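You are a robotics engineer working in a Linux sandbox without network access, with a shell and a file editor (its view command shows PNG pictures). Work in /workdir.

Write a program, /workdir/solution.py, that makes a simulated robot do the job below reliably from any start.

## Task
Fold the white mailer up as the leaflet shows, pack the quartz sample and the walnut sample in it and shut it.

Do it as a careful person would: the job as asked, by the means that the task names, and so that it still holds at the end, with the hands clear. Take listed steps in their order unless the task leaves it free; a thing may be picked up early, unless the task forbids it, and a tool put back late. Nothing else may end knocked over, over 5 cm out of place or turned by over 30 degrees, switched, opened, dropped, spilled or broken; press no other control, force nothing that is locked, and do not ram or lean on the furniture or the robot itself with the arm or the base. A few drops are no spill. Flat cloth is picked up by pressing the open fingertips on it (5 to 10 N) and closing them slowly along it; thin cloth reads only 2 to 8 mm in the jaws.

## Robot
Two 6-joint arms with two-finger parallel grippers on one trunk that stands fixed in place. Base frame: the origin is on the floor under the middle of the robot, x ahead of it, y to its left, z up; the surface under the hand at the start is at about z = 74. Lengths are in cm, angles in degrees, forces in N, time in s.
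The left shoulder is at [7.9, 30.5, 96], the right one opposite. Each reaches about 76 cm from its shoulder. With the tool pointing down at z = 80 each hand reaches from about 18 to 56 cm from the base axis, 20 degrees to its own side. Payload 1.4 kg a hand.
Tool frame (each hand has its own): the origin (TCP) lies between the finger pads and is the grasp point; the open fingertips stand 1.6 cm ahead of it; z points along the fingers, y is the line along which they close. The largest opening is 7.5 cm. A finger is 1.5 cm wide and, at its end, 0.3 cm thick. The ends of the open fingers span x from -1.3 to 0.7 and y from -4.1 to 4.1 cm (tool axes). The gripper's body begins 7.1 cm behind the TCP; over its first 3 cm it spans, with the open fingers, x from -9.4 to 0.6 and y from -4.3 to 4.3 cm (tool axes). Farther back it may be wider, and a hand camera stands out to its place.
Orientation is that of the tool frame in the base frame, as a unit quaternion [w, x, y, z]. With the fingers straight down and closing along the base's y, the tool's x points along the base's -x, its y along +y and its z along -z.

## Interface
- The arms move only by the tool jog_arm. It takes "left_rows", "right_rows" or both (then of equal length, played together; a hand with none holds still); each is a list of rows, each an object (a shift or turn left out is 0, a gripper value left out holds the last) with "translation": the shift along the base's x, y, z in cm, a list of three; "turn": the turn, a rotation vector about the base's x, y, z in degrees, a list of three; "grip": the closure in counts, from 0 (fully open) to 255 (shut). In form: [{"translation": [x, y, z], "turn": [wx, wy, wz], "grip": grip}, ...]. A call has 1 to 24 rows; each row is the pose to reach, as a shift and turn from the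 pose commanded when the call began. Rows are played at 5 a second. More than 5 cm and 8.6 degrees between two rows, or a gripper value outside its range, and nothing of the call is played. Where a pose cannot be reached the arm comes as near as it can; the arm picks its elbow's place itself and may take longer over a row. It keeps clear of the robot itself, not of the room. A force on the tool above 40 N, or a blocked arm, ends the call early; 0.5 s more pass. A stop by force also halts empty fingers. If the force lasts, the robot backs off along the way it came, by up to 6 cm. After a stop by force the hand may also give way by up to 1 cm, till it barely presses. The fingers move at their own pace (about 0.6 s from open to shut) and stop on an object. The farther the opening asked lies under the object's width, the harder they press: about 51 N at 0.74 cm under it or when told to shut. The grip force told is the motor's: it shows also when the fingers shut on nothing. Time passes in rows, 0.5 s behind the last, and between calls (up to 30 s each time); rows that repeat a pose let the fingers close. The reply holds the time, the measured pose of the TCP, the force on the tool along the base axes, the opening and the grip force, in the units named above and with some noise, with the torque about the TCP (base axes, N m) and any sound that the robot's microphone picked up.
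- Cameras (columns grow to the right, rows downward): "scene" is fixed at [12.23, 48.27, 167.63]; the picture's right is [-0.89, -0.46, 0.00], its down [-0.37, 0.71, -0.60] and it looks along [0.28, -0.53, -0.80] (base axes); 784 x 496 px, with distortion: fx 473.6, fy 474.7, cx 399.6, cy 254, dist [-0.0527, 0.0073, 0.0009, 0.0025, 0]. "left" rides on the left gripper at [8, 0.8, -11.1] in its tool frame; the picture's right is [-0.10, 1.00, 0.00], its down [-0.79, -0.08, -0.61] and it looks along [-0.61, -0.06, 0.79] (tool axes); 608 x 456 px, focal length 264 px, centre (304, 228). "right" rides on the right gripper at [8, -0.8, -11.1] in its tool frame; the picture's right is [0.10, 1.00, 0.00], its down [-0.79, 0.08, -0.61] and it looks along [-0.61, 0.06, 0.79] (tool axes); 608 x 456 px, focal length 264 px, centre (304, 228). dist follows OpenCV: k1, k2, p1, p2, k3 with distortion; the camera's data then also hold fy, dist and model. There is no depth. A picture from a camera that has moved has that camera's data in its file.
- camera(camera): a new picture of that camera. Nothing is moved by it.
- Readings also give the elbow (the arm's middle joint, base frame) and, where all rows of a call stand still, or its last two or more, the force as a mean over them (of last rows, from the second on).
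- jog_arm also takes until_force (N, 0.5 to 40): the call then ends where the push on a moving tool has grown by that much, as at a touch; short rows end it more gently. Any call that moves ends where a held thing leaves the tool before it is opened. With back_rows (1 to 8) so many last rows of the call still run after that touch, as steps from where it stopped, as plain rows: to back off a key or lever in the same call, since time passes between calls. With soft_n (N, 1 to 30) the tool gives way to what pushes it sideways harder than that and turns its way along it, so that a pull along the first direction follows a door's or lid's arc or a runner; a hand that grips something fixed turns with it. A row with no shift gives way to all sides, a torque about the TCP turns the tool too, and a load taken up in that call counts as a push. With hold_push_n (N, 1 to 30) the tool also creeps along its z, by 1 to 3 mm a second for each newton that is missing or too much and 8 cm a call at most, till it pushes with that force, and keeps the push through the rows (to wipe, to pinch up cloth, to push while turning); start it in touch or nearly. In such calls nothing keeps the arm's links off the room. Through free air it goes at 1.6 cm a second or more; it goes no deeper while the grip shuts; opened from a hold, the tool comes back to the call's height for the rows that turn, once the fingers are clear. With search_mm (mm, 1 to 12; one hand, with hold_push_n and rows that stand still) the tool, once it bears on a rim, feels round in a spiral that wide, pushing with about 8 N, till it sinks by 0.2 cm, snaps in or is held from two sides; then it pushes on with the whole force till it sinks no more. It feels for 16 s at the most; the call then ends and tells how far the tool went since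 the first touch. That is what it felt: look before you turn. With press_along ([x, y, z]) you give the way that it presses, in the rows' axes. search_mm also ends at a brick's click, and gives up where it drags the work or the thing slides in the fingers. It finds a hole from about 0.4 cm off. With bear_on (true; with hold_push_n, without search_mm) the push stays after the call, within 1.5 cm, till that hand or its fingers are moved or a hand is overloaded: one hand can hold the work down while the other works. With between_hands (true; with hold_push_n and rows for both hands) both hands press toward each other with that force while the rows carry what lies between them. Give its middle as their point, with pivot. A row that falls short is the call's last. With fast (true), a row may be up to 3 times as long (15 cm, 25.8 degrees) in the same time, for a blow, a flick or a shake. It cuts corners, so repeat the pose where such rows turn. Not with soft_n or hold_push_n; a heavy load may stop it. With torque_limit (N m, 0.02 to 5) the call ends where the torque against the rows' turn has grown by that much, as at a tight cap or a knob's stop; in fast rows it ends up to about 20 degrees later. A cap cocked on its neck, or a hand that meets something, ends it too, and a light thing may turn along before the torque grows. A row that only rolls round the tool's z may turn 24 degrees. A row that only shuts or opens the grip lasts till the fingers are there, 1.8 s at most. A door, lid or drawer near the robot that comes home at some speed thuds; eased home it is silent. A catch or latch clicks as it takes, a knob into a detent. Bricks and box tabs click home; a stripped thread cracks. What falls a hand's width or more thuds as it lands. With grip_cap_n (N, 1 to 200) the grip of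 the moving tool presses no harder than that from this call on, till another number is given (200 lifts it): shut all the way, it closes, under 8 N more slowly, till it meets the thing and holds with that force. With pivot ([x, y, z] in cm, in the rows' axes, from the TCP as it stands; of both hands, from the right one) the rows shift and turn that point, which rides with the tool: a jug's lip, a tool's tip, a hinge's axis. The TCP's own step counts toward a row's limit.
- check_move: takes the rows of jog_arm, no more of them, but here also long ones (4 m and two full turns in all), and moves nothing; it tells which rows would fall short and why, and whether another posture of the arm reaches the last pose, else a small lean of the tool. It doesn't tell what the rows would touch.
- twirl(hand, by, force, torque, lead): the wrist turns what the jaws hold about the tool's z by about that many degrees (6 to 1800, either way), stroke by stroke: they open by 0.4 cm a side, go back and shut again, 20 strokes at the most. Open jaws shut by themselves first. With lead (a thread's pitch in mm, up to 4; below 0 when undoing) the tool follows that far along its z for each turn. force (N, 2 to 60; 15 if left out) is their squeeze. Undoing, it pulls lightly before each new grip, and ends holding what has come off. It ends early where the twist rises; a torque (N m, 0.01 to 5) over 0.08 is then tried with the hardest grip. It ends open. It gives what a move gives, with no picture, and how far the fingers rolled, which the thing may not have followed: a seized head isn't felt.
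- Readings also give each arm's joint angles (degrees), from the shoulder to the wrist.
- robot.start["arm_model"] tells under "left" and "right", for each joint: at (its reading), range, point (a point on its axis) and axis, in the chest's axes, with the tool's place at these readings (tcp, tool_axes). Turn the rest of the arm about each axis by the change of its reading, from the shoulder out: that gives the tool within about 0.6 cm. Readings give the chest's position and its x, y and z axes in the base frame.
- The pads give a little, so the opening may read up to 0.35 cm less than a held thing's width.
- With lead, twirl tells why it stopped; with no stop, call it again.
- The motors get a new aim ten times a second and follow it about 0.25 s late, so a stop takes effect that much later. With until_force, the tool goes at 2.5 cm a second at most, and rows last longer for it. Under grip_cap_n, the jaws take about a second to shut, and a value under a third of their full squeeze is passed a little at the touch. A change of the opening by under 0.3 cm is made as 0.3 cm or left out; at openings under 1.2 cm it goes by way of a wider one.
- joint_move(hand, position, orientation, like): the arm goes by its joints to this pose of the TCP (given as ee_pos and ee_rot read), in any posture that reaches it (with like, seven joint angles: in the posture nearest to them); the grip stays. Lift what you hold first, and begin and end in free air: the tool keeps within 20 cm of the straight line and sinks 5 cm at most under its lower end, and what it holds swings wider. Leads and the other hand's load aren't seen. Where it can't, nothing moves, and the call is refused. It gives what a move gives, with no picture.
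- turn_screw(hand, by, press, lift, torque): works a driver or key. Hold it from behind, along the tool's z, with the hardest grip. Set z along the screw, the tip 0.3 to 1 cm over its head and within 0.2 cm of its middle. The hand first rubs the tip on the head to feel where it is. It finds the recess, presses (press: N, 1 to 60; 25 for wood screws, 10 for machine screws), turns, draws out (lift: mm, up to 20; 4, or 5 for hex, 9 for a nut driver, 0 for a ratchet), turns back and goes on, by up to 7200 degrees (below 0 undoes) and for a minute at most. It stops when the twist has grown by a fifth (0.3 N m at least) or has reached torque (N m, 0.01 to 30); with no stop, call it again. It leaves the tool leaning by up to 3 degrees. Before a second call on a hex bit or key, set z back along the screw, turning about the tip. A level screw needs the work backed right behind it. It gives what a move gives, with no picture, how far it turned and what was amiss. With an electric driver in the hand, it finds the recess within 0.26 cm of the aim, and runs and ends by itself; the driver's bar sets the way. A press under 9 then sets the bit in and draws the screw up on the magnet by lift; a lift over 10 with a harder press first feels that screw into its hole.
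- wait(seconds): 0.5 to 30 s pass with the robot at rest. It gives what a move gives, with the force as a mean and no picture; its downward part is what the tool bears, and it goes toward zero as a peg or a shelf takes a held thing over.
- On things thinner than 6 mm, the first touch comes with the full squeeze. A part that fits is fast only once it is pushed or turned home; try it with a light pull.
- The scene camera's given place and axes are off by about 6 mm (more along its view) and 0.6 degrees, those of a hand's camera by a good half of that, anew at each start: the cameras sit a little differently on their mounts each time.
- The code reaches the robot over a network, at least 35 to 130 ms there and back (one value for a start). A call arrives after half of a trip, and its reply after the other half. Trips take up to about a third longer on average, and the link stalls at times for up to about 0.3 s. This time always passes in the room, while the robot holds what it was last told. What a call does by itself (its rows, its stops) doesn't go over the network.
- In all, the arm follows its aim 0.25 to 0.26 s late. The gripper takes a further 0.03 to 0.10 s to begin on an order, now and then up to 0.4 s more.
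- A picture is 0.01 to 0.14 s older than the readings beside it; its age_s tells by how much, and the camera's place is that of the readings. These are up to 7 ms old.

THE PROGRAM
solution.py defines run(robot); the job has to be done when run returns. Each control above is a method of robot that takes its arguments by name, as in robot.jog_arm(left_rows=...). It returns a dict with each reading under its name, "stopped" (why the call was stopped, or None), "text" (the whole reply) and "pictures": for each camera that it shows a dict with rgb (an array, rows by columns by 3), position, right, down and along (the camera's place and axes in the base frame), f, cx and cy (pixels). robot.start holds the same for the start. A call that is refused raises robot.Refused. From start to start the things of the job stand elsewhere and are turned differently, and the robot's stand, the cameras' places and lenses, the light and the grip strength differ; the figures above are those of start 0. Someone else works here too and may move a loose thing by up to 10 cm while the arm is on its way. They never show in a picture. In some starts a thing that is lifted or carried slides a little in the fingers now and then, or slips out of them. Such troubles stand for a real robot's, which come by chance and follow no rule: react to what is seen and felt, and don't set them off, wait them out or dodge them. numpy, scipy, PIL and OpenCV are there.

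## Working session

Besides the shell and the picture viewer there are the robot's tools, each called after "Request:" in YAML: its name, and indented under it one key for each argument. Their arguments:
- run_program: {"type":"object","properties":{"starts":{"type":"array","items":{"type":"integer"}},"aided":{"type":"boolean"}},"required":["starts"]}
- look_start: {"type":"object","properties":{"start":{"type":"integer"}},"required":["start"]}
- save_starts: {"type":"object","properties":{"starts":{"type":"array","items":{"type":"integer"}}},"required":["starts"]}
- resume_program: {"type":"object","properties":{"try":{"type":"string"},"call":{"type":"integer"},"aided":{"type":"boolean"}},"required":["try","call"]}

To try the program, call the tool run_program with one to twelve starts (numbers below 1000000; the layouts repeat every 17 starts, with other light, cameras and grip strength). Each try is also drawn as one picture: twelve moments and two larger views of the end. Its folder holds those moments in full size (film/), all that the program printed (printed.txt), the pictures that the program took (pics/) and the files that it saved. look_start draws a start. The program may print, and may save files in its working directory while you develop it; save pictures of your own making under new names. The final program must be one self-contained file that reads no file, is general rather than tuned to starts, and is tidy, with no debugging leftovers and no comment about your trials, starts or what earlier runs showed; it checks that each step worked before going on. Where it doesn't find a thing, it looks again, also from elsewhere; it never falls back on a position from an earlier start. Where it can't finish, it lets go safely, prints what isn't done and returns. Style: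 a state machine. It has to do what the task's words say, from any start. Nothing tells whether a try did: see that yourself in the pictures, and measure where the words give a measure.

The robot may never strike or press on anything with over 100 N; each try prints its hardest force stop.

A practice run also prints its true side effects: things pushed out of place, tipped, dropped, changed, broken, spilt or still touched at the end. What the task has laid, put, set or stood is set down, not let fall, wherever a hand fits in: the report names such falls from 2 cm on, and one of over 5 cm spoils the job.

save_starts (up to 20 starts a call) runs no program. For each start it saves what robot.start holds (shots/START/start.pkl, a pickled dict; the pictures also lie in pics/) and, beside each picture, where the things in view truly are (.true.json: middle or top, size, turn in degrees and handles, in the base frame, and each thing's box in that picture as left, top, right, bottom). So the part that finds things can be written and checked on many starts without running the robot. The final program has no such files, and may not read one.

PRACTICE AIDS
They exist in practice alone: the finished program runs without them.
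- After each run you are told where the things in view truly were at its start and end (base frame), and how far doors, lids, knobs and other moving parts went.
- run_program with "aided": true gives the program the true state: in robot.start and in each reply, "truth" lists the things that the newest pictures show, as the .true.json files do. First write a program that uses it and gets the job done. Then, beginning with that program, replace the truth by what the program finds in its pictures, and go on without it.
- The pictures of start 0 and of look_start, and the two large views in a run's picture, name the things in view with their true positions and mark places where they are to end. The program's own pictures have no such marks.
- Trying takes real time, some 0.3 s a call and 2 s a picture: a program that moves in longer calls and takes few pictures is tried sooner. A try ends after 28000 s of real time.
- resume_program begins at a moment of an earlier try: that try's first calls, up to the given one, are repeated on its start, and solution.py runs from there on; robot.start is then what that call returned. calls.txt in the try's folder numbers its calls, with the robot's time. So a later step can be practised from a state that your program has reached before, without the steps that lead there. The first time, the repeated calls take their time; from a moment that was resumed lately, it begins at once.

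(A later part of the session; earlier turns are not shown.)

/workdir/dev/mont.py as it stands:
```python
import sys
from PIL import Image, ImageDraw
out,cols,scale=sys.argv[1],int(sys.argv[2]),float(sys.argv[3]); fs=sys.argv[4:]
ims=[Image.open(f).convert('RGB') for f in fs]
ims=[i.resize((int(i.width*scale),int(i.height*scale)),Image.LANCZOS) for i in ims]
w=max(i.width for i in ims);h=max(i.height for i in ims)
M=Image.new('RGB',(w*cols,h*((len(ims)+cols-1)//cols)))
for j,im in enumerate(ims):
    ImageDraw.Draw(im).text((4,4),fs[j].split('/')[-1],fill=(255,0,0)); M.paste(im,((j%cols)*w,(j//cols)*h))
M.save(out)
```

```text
truly, parts that move: white mailer left back ear turns from 90 (shut) to 0 (open) degrees: 0 at the start, -32.7 to 150.4 on the way, 89.5 at the end; white mailer left wall top turns from 90 (shut) to 0 (open) degrees: 0 at the start, 0 to 99.3 on the way, 92.1 at the end; white mailer right front ear turns from 90 (shut) to 0 (open) degrees: -0 at the start, -21.8 to 147.4 on the way, 89.5 at the end; white mailer left outer wall turns from 90 (shut) to 0 (open) degrees: -0 at the start, -0.8 to 90.4 on the way, 89.6 at the end; white mailer front wall turns from 90 (shut) to 0 (open) degrees: 0 at the start, 0 to 146 on the way, 89.5 at the end; white mailer left inner wall turns from 90 (shut) to 0 (open) degrees: 0 at the start, 0 to 99.9 on the way, 87.2 at the end; white mailer left lid wing turns from 90 (shut) to 0 (open) degrees: 0 at the start, -1.4 to 156.6 on the way, 91.9 at the end; white mailer right outer wall turns from 90 (shut) to 0 (open) degrees: -0 at the start, -9.4 to 90.4 on the way, 89.6 at the end
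Setback while trying to pack the samples: the jaws have missed a sample.
Setback while trying to pack the samples: a sample has come down beside the box.
Setback while trying to tuck the flap in: the tuck flap is not behind the front wall.
Done: the mailer is folded, packed and shut.

start 510013: the program ran to its end; ended at 1353 s after 629 calls; force stops 0; side effects: none; picture: runs/077_start510013/film.png
truly, at the start (base frame, cm): white mailer middle [44.4, -20.4, 74.1], turned -60.0 degrees; quartz sample middle [48.6, 5.9, 74.9], turned -73.0 degrees; white mailer inside top [44.7, -20.2, 74.3], turned -60.0 degrees; walnut sample middle [42.7, -53.8, 74.9], turned -155.0 degrees; white mailer left inner wall middle [34.5, -3.2, 74.1], turned to 0.0 degrees (shut 90.0, open 0.0); white mailer left wall top middle [36.2, -6.1, 74.1], turned to 0.0 degrees (shut 90.0, open 0.0); white mailer left outer wall middle [37.9, -9.2, 74.1], turned to -0.0 degrees (shut 90.0, open 0.0); white mailer left front ear middle [30.9, -14.3, 74.1], turned to -0.0 degrees (shut 90.0, open 0.0); white mailer left back ear middle [45.9, -5.7, 74.1], turned to 0.0 degrees (shut 90.0, open 0.0); white mailer front wall middle [36.7, -24.8, 74.1], turned to 0.0 degrees (shut 90.0, open 0.0); white mailer left lid wing middle [54.1, -2.2, 74.1], turned to 0.0 degrees (shut 90.0, open 0.0); white mailer back wall middle [52.0, -16.1, 74.1], turned to -0.0 degrees (shut 90.0, open 0.0); white mailer lid middle [59.5, -11.8, 74.1], turned to -0.0 degrees (shut 90.0, open 0.0); white mailer right front ear middle [42.8, -35.2, 74.1], turned to -0.0 degrees (shut 90.0, open 0.0); white mailer right outer wall middle [50.8, -31.7, 74.1], turned to -0.0 degrees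 (shut 90.0, open 0.0)
truly, at the end (base frame, cm): white mailer middle [38.0, 6.2, 74.1], turned 179.0 degrees; white mailer front wall middle [38.1, 11.8, 77.3], turned to 89.5 degrees (shut 90.0, open 0.0); white mailer tuck flap middle [38.1, 11.5, 77.2], turned to 88.1 degrees (shut 90.0, open 0.0); white mailer right wall top middle [28.5, 6.3, 80.4], turned to 92.3 degrees (shut 90.0, open 0.0); white mailer right lid wing middle [29.5, 6.2, 77.9], turned to 95.9 degrees (shut 90.0, open 0.0); white mailer right outer wall middle [28.1, 6.3, 77.3], turned to 89.6 degrees (shut 90.0, open 0.0); white mailer right inner wall middle [28.8, 6.3, 77.3], turned to 87.1 degrees (shut 90.0, open 0.0); white mailer lid middle [38.0, 6.1, 80.2], turned to 91.5 degrees (shut 90.0, open 0.0)
truly, parts that move: white mailer left inner wall turns from 90 (shut) to 0 (open) degrees: 0 at the start, 0 to 110.6 on the way, 87 at the end; white mailer left wall top turns from 90 (shut) to 0 (open) degrees: 0 at the start, 0 to 99 on the way, 92.3 at the end; white mailer left outer wall turns from 90 (shut) to 0 (open) degrees: -0 at the start, -0.8 to 90.4 on the way, 89.6 at the end; white mailer left front ear turns from 90 (shut) to 0 (open) degrees: -0 at the start, -28.2 to 149.1 on the way, 89.5 at the end; white mailer left back ear turns from 90 (shut) to 0 (open) degrees: 0 at the start, -27.8 to 151.5 on the way, 89.5 at the end; white mailer front wall turns from 90 (shut) to 0 (open) degrees: 0 at the start, 0 to 148.7 on the way, 89.5 at the end; white mailer left lid wing turns from 90 (shut) to 0 (open) degrees: 0 at the start, 0 to 159.9 on the way, 94.2 at the end; white mailer back wall turns from 90 (shut) to 0 (open) degrees: -0 at the start, -1.2 to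 148.2 on the way, 90.9 at the end
Done: the mailer is folded, packed and shut.

start 510014: the program ran to its end; ended at 1383 s after 647 calls; force stops 0; side effects: none; picture: runs/077_start510014/film.png
truly, at the start (base frame, cm): white mailer middle [39.6, -15.0, 74.1], turned -40.0 degrees; quartz sample middle [34.7, 11.8, 74.9], turned -13.0 degrees; white mailer inside top [39.9, -14.7, 74.3], turned -40.0 degrees; walnut sample middle [31.5, -42.5, 74.9], turned -55.0 degrees; white mailer left inner wall middle [24.3, -2.3, 74.1], turned to 0.0 degrees (shut 90.0, open 0.0); white mailer left wall top middle [26.9, -4.5, 74.1], turned to 0.0 degrees (shut 90.0, open 0.0); white mailer left outer wall middle [29.6, -6.7, 74.1], turned to -0.0 degrees (shut 90.0, open 0.0); white mailer left back ear middle [35.9, -0.7, 74.1], turned to 0.0 degrees (shut 90.0, open 0.0); white mailer left front ear middle [24.9, -14.0, 74.1], turned to -0.0 degrees (shut 90.0, open 0.0); white mailer left lid wing middle [42.3, 5.5, 74.1], turned to 0.0 degrees (shut 90.0, open 0.0); white mailer back wall middle [45.3, -8.2, 74.1], turned to -0.0 degrees (shut 90.0, open 0.0); white mailer front wall middle [34.0, -21.8, 74.1], turned to 0.0 degrees (shut 90.0, open 0.0); white mailer right front ear middle [43.3, -29.3, 74.1], turned to -0.0 degrees (shut 90.0, open 0.0); white mailer lid middle [50.8, -1.6, 74.1], turned to -0.0 degrees (shut 90.0, open 0.0); white mailer right outer wall middle [49.6, -23.3, 74.1], turned to -0.0 degrees (shut 90.0, open 0.0); white mailer right wall top middle [52.3, -25.5, 74.1], turned to 0.0 degrees (shut 90.0, open 0.0)
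truly, at the end (base frame, cm): white mailer front wall middle [38.1, 12.1, 77.3], turned to 89.5 degrees (shut 90.0, open 0.0); white mailer tuck flap middle [38.1, 11.8, 77.2], turned to 88.1 degrees (shut 90.0, open 0.0); white mailer right wall top middle [28.5, 6.6, 80.4], turned to 91.8 degrees (shut 90.0, open 0.0); white mailer right outer wall middle [28.2, 6.6, 77.3], turned to 89.6 degrees (shut 90.0, open 0.0); white mailer right inner wall middle [28.9, 6.5, 77.3], turned to 87.6 degrees (shut 90.0, open 0.0); white mailer lid middle [38.0, 6.4, 80.2], turned to 91.4 degrees (shut 90.0, open 0.0)
truly, parts that move: white mailer left inner wall turns from 90 (shut) to 0 (open) degrees: 0 at the start, 0 to 107.3 on the way, 88.8 at the end; white mailer left wall top turns from 90 (shut) to 0 (open) degrees: 0 at the start, 0 to 90.8 on the way, 90.5 at the end; white mailer left outer wall turns from 90 (shut) to 0 (open) degrees: -0 at the start, -0.8 to 90.4 on the way, 89.6 at the end; white mailer left back ear turns from 90 (shut) to 0 (open) degrees: 0 at the start, -28.2 to 153 on the way, 89.5 at the end; white mailer left front ear turns from 90 (shut) to 0 (open) degrees: -0 at the start, -29.2 to 149.3 on the way, 89.5 at the end; white mailer left lid wing turns from 90 (shut) to 0 (open) degrees: 0 at the start, 0 to 159.5 on the way, 93.9 at the end; white mailer back wall turns from 90 (shut) to 0 (open) degrees: -0 at the start, -0.5 to 148.4 on the way, 90.9 at the end; white mailer front wall turns from 90 (shut) to 0 (open) degrees: 0 at the start, 0 to 148.9 on the way, 89.5 at the end
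Done: the mailer is folded, packed and shut.
```

```bash
cd /workdir; cmp solution.py keep/final_v4.py && echo same; cat dev/packed.py; python dev/packed.py 077 1; ls runs/077_start510012/pics | wc -l
```

```text
same
# montage per try: after quartz (left cam), after walnut (left cam), last look (left cam)
import sys,glob,re,json,cv2,numpy as np
tiles=[]
for d in sorted(glob.glob(f'runs/{sys.argv[1]}_*')):
    if "Done" not in open(d+"/printed.txt").read(): continue
    P=sorted((int(re.match(r'\d+',f.split('/')[-1])[0]),f) for f in glob.glob(d+'/pics/*.png')); N={n for n,_ in P}
    lone=[(n,f) for n,f in P if n>300 and n-1 not in N and n+1 not in N]
    picks=[next((m,f) for m,f in P if m>max(n for n,f in lone if hand in f) and 'left' in f and m+1 in N) for hand in ('left','right')]
    picks.append([(m,f) for m,f in P if 'left' in f][-1])
    for m,f in picks[int(sys.argv[2]):]:
        im=cv2.imread(f)[20:300,150:460]; im=cv2.resize(im,(280,253),interpolation=cv2.INTER_AREA)
        cv2.putText(im,f'{d[9:]} {m}',(4,16),0,.5,(255,0,255),2); tiles.append(im)
while len(tiles)%6: tiles.append(tiles[0]*0)
cv2.imwrite('pics/a.png',np.vstack([np.hstack(tiles[k:k+6]) for k in range(0,len(tiles),6)]))
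474
```

View /workdir/pics/a.png

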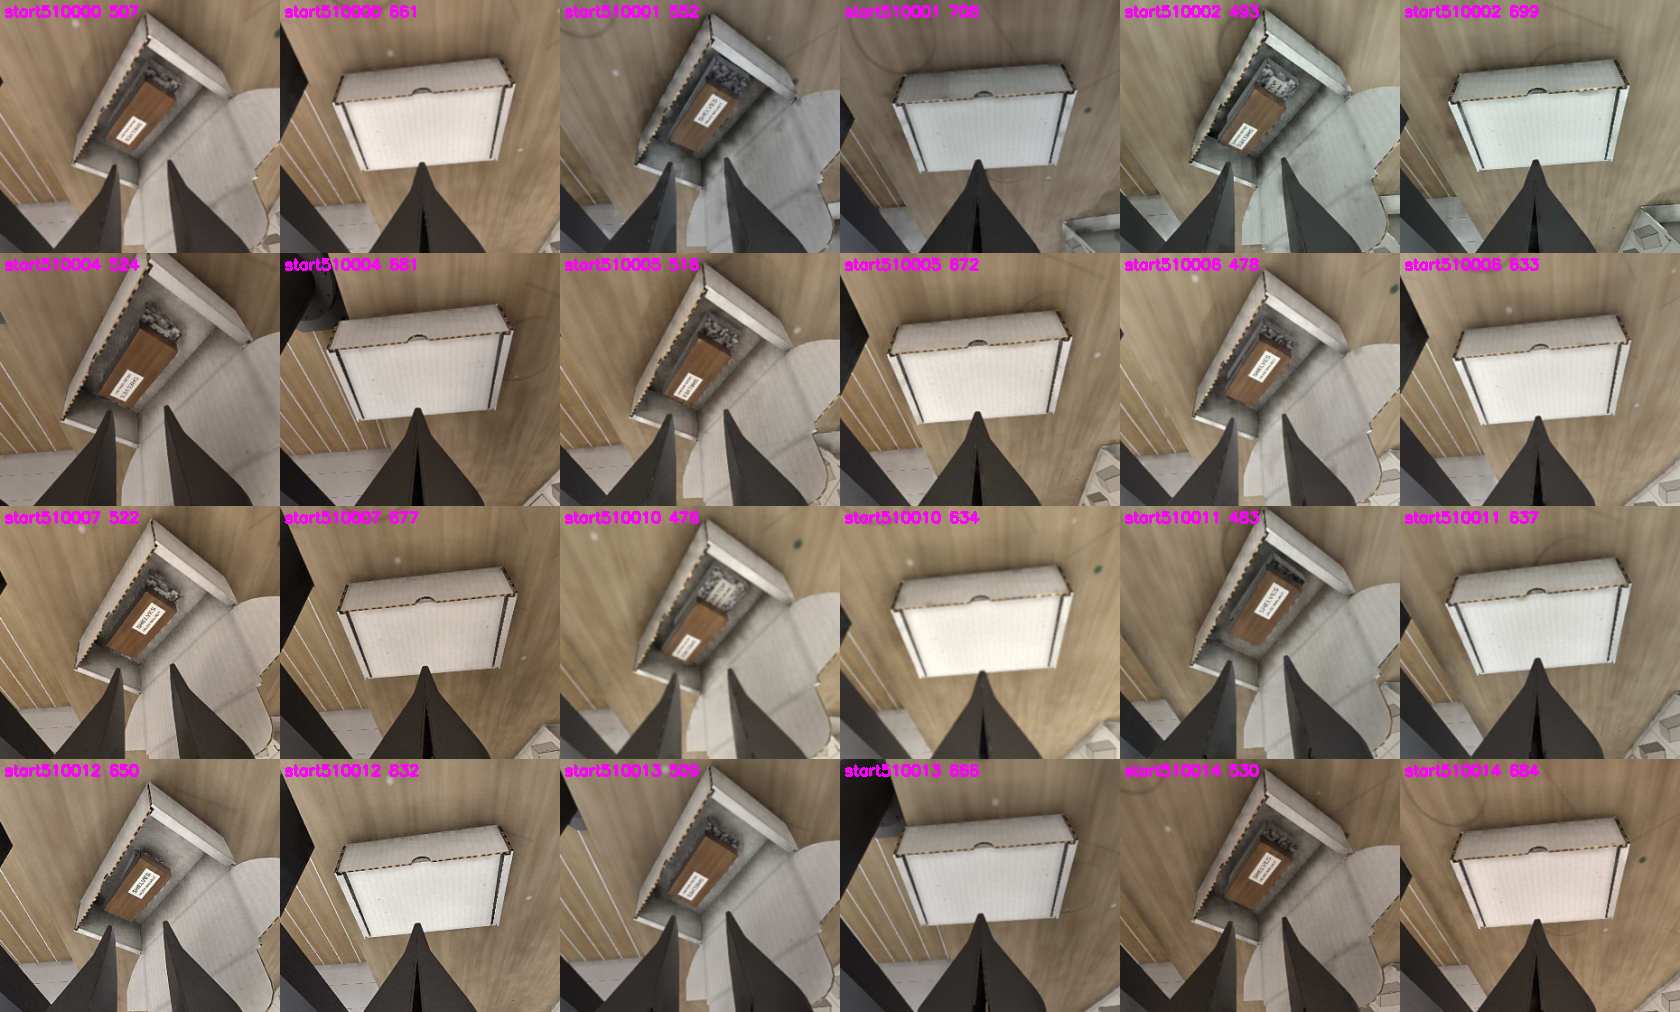

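```bash
cd /workdir && sed -n '/def pack_samples/,/def fold_wings/p' src/62_samples.py src/85_run.py | head -120; grep -n "beside the box" -B22 src/62_samples.py | head -70; ls runs/077_start510012/pics/*.png | sed 's/.*\///; s/.png//' | awk -F_ '$1>430 && $1<660' | tr '\n' ' '
```

```text
    def pack_samples(self):
        for hand in HANDS:
            if hand in self.packed:
                continue
            if not self.has_fallen_in(hand):
                self.slide_box(Mailer.lying(max(41, self.edge + 14.5), -3 * OWN_SIDE[hand], -90 + 38 * OWN_SIDE[hand]))
                self.park(other(hand))
                way = self.pick_up(hand, self.way_in)
                self.set_down(hand, way, SAMPLE[1] + 0.7)
                self.move({hand: [raised(way[-1], 1), way[-2], raised(way[-3], 1), raised(way[-4], 1)]}, step=1.5)
                self.survey()
                if (np.abs(carry(inverse(self.mailer.frame), self.samples[hand][:3, 3])[:2]) > (5, 3)).any():
                    raise Setback('a sample has come down beside the box')
            self.packed.append(hand)
            del self.samples[hand]


# ------------------------------------------------------------------ the state machine

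WALLS, TOP = ('back', 'front'), ('lid', 'tuck')
EARS, WINGS = (tuple(name for name in HINGES if kind in name) for kind in ('ear', 'wing'))
DOUBLE_WALLS = tuple(side_creases(side) for side in SIDES)
TRIES = 4

State = collections.namedtuple('State', 'purpose after_success after_setback creases')
STATES = {
    'explore': State('find the things on the bench', 'clear_samples', 'explore', ()),
    'clear_samples': State('move the samples aside', 'drag_blank', 'clear_samples', ()),
    'drag_blank': State('slide the blank to the edge', 'take_front', 'drag_blank', WALLS),
    'take_front': State('take hold of the front wall', 'start_back', 'drag_blank', WALLS),
    'start_back': State('crease the back wall', 'raise_back', 'drag_blank', WALLS),
    'raise_back': State('raise the back wall', 'start_front', 'drag_blank', WALLS),
    'start_front': State('crease the front wall', 'raise_front', 'drag_blank', WALLS),
    'raise_front': State('raise the front wall', 'fold_ears', 'raise_front', WALLS),
    'fold_ears': State('fold the ears in', 'make_sides', 'fold_ears', WALLS + EARS),
    'make_sides': State('roll and lock the side walls', 'pack_samples', 'make_sides', WALLS + DOUBLE_WALLS),
    'pack_samples': State('pack the samples', 'fold_wings', 'pack_samples', ('lid',)),
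    'fold_wings': State("fold the lid's wings in", 'lower_lid', 'fold_wings', ('lid',) + WINGS),
    'lower_lid': State('crease the lid', 'crease_tuck', 'lower_lid', TOP),
    'crease_tuck': State('crease the tuck flap', 'tuck_in', 'lower_lid', TOP),
    'tuck_in': State('tuck the flap in', 'press_lid', 'lower_lid', TOP),
    'press_lid': State('shut the lid', None, 'lower_lid', TOP),
}


class Job(Closer, Dragger, Packer):
    """Works through the states; after a setback it lets go, takes stock and goes on from what it finds."""

    def release(self):
        """Set down what is carried, take the strain off both hands, open them and draw them back."""
        rig = self.rig
        for hand in HANDS:
            if self.holds_sample(hand):
                self.feel_down(hand)
            self.holding.discard(hand)
            rig.move({hand: [rig.tool(hand)]}, step=1, grip_cap_n=200)
            if rig.opening(hand) > 0.1:
                rig.move({}, {hand: min(OPEN, rig.opening(hand) + 2)}, rest=3)
        for hand in HANDS:
            if self.room(hand).clearance([rig.joints(hand)])[0] < 2:
                rig.move({hand: [withdrawn(rig.target[hand], 5)]}, step=1)

    def take_stock(self, state):
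        """See anew where the mailer lies, and how far the creases that a state works on are folded."""
        self.release()
        self.exacting = True
        if state != 'explore':
            self.survey(dict.fromkeys(STATES[state].creases, (0, 15, 30, 45, 60, 75, 90)))

    def stand_clear(self):
        for hand in HANDS:
            try:
                self.park(hand)
            except Setback:
                self.rig.move({hand: [withdrawn(self.rig.target[hand], 10)]})

    def run(self, state='explore'):
        setbacks, upset = collections.Counter(), False
        while state and setbacks[state] < TRIES:
            try:
                if upset:
                    self.take_stock(state)
                self.trace('STATE ' + state)
                getattr(self, state)()
                state, upset = STATES[state].after_success, False
            except (Setback, self.rig.robot.Refused) as setback:
                print(f'Setback while trying to {STATES[state].purpose}: {setback}.')
                self.trace(f'SETBACK {setback}')
                setbacks[state] += 1
                if setbacks[state] < TRIES:
                    state, upset = STATES[state].after_setback, True
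        if state:
            self.release()
            left = list(STATES.values())[list(STATES).index(state):]
            print('Not done: ' + '; '.join(step.purpose for step in left) + '.')
        else:
            print('Done: the mailer is folded, packed and shut.')
        self.stand_clear()


def run(robot):
    Job(robot).run()
133-        start, height = self.rig.target[hand], self.feel_down(hand)
134-        inside = height > CARD + SAMPLE[2] * (len(self.packed) + 0.4)
135-        if inside:
136-            to_middle = self.mailer.frame[:3, 0] * -np.clip(slipped_at, -3, 3)
137-            self.rig.move({hand: [moved(self.rig.target[hand], share * to_middle - 0.3 * Z) for share in (0, 1)]}, step=0.5)
138-        self.move({hand: [raised(self.rig.tool(hand), 1), start]}, step=1.5)
139-        self.trace(f'felt {height:.1f}')
140-        self.survey()
141-        return inside
142-
143-    def pack_samples(self):
144-        for hand in HANDS:
145-            if hand in self.packed:
146-                continue
147-            if not self.has_fallen_in(hand):
148-                self.slide_box(Mailer.lying(max(41, self.edge + 14.5), -3 * OWN_SIDE[hand], -90 + 38 * OWN_SIDE[hand]))
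149-                self.park(other(hand))
150-                way = self.pick_up(hand, self.way_in)
151-                self.set_down(hand, way, SAMPLE[1] + 0.7)
152-                self.move({hand: [raised(way[-1], 1), way[-2], raised(way[-3], 1), raised(way[-4], 1)]}, step=1.5)
153-                self.survey()
154-                if (np.abs(carry(inverse(self.mailer.frame), self.samples[hand][:3, 3])[:2]) > (5, 3)).any():
155:                    raise Setback('a sample has come down beside the box')
454_left 455_right 456_scene 458_left 459_right 460_scene 468_left 469_right 470_scene 474_left 484_left 485_right 486_scene 490_left 492_left 504_left 505_right 506_scene 509_left 510_right 511_scene 519_left 520_right 521_scene 527_left 528_right 529_scene 535_left 536_right 537_scene 540_left 541_right 542_scene 551_left 552_right 553_scene 556_left 557_right 558_scene 567_left 568_right 569_scene 573_left 577_left 578_right 581_left 582_right 585_left 586_right 589_left 590_right 591_scene 593_left 603_left 604_right 605_scene 607_left 608_right 609_scene 617_left 618_right 619_scene 622_left 623_right 624_scene 633_left 634_right 635_scene 639_right 650_left 651_right 652_scene 654_left 655_right 656_scene 
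```

```bash
cd /workdir && P=runs/077_start510012/pics; python dev/mont.py pics/a.png 4 0.68 $P/474_left.png $P/484_left.png $P/490_left.png $P/492_left.png $P/504_left.png $P/505_right.png $P/519_left.png $P/527_left.png $P/573_left.png $P/589_left.png $P/593_left.png $P/603_left.png $P/604_right.png $P/633_left.png $P/650_left.png $P/651_right.png; sed -n 60,141p src/62_samples.py
```

```text
        if not self.holds_sample(hand):
            raise Setback('the jaws have missed a sample')
        self.holding.add(hand)
        return way

    def set_down(self, hand, way, opening):
        """Carry a sample along a way and let go at its end; if that is blocked, put it back."""
        rig, start = self.rig, self.samples[hand]
        arrived = rig.move({hand: way[1:-1]}, step=2, rest=1) and self.holds_sample(hand)
        arrived = arrived and rig.move({hand: [raised(way[-1], 0.5), raised(way[-1], -0.1)]}, step=1, rest=2)
        self.trace('down', [hand])
        self.samples[hand] = rig.tool(hand) @ inverse(way[0]) @ start
        self.samples[hand][2, 3] = BENCH + SAMPLE[2] / 2
        if not self.holds_sample(hand):
            raise Setback('a sample has slipped from the jaws')
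        if not arrived:
            reached = int(np.argmin([apart(tool, rig.tool(hand))[0] for tool in way]))
            self.samples[hand] = start
            self.move({hand: way[max(reached - 1, 0)::-1]}, step=2, rest=1)
            raise Setback("a sample's way is blocked")
        self.holding.discard(hand)
        self.move({}, {hand: opening}, rest=2)

    def way_aside(self, hand, frame):
        """The best grasp of a sample, and its way to the hand's end of the bench, beside where the wrist will pass."""
        plans, x = [], self.edge + 27 if hand == 'left' and self.edge < 25 else max(self.edge + 9, 30)
        for grasp, yaw in itertools.product(self.sample_grasps(frame), range(-180, 180, 30)):
            if abs(wrap(yaw - yaw_of(frame))) < 100:
                spot = pose((x, OWN_SIDE[hand] * 50, frame[2, 3]), rotation(Z * yaw))
                leave = spot @ inverse(frame) @ grasp
                merit = min(3, self.merit(hand, [raised(grasp, 7), grasp, leave, raised(leave, 7)]))
                plans.append((merit - apart(grasp, leave)[1] / 100 - abs(spot[1, 0]), grasp, leave))
        _, grasp, leave = max(plans, key=lambda plan: plan[0])
        return [grasp, raised(grasp, 1), raised(leave, 1), leave]

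    def clear_samples(self):
        """Move the samples out of the blank's sweep."""
        for hand in HANDS:
            if OWN_SIDE[hand] * self.samples[hand][1, 3] < 44:
                way = self.pick_up(hand, self.way_aside)
                self.set_down(hand, way, OPEN)
                self.move({hand: [raised(way[-1], 7)]})

    def way_in(self, hand, frame):
        """The best grasp of a sample, and its way: low round the lid's wing, over the side wall and down."""
        box, out, plans = self.mailer.level().frame, -OWN_SIDE[hand], []
        level, over = CARD / 2 + SAMPLE[2] * (len(self.packed) + 0.5), WALL + SAMPLE[2] / 2 + 1.3
        for grasp, yaw, wide in itertools.product(self.sample_grasps(frame), (0, 180), (20, 23)):
            stops = [(out * wide, 12, 2), (out * wide, 1, 2), (out * 17, -1, 2), (out * 17, -1, over),
                     (0, -1, over), (0, -0.3, over - 1), (0, -0.3, level)]
            way = [grasp, raised(grasp, 1)]
            way += [box @ pose(stop, rotation(Z * yaw)) @ inverse(frame) @ grasp for stop in stops]
            turn = apart(grasp, way[-1])[1]
            if turn < 150:
                merit = min(1.0, self.merit(hand, [raised(grasp, 7), *way[1:], between(way[2], way[3], 0.6)]))
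                plans.append((merit - turn / 500 - wide / 30, way))
        self.trace(f'plan {max(p[0] for p in plans):.2f}', ())
        return max(plans, key=lambda plan: plan[0])[1]

    def has_fallen_in(self, hand):
        """Brush a sample that has slipped near the box off the side wall, feel for it inside, and slide it to the middle."""
        def above(x):
            frames = [self.mailer.level().frame @ pose((x, -1, WALL + 1), rotation(Z * yaw)) for yaw in (0, 180)]
            return [grasp for frame in frames for grasp in self.sample_grasps(frame)]
        if apart(self.samples[hand], self.mailer.frame)[0] > 16:
            return False
        out, slipped_at = -OWN_SIDE[hand], Stance(self.mailer).local(self.samples[hand][:3, 3])[0]
        self.park(other(hand))
        sweep = max(zip(above(out * 16), above(out * 4)), key=lambda path: min(1.0, self.merit(hand, path)))
        self.go(hand, sweep[0], 3.0)
        self.move({hand: [sweep[1]]}, step=1)
        self.survey(hands=[hand])
        self.go(hand, max(above(0), key=lambda tool: min(1.0, self.merit(hand, [tool, raised(tool, -5)]))), 3.0)
        start, height = self.rig.target[hand], self.feel_down(hand)
        inside = height > CARD + SAMPLE[2] * (len(self.packed) + 0.4)
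        if inside:
            to_middle = self.mailer.frame[:3, 0] * -np.clip(slipped_at, -3, 3)
            self.rig.move({hand: [moved(self.rig.target[hand], share * to_middle - 0.3 * Z) for share in (0, 1)]}, step=0.5)
        self.move({hand: [raised(self.rig.tool(hand), 1), start]}, step=1.5)
        self.trace(f'felt {height:.1f}')
        self.survey()
        return inside
```

View /workdir/pics/a.png

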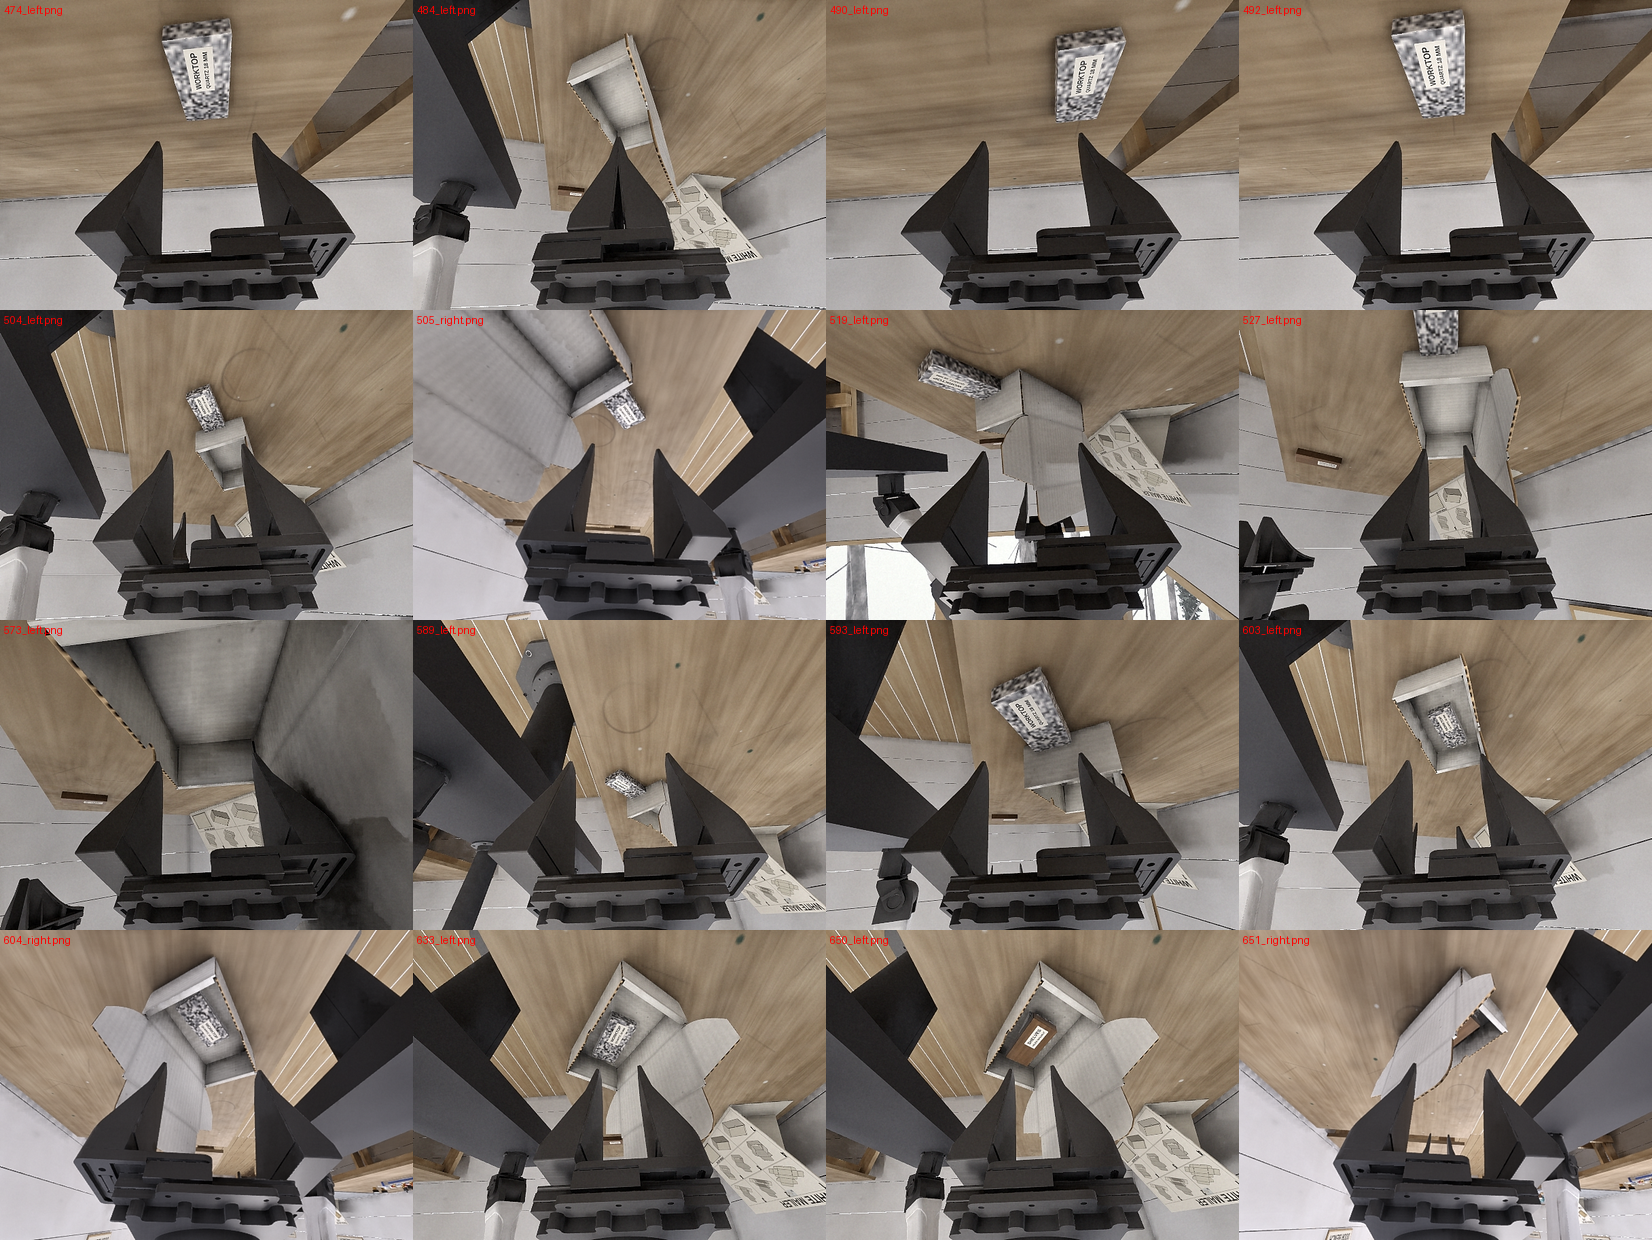

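```bash
cd /workdir && sed -n '/def press_lid/,/^$/p' solution.py; P=runs/077_start510002/pics; F=$(ls $P/*_left.png | tail -12); python dev/mont.py pics/a.png 4 0.6 $F; grep -n "trace\|truth\|open(\|pickle\|debug\|TODO\|start [0-9]" solution.py | head; grep -n "^import\|^from" solution.py; sed -n 1,14p solution.py; python -m py_compile solution.py && echo compiles; ls runs/077_start510007/pics/*.png | sed 's/.*\///; s/.png//' | awk -F_ '$1>420 && $1<530' | tr '\n' ' '
```

```text
    def press_lid(self):
        at, hand = self.crosswise(), 'left'

5:import collections
6:import itertools
7:import math
8:import re
10:import cv2
11:import numpy as np
"""Folds the mailer up from its flat blank, packs the two samples in it and shuts it.

The robot first looks the bench over and learns its own errors from pictures of the blank. From then on it keeps a
model of the mailer, which it fits to new pictures after each step. The states are listed at the end of the file."""
import collections
import itertools
import math
import re

import cv2
import numpy as np


# ------------------------------------------------------------------ geometry
compiles
425_left 426_right 427_scene 429_left 430_right 431_scene 439_left 440_right 441_scene 445_left 457_left 458_right 459_scene 461_left 462_right 463_scene 471_left 472_right 473_scene 477_right 487_left 488_right 489_scene 492_left 493_right 494_scene 503_left 504_right 505_scene 509_right 511_right 522_left 523_right 524_scene 526_left 527_right 528_scene 
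```

View /workdir/pics/a.png

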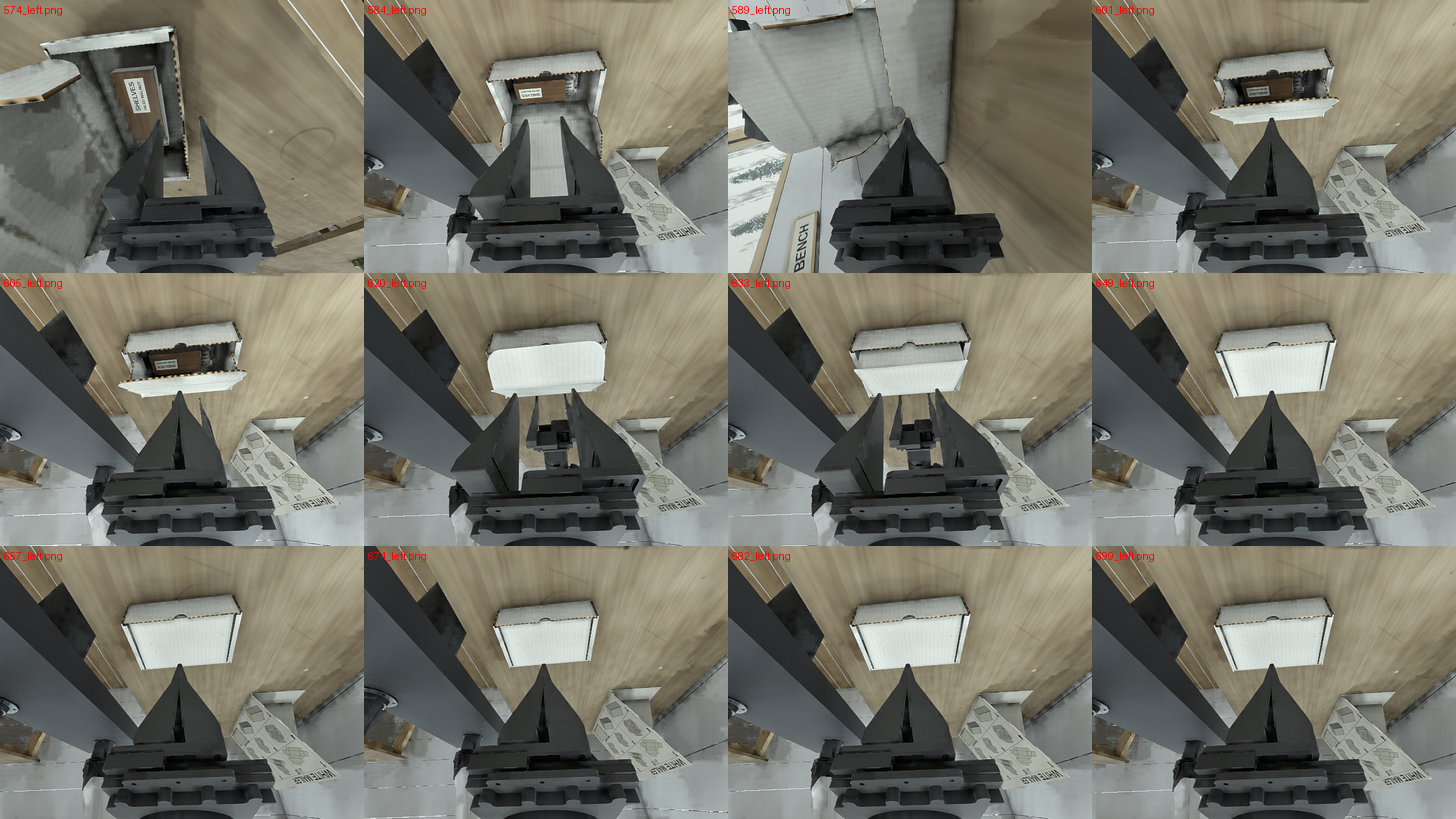

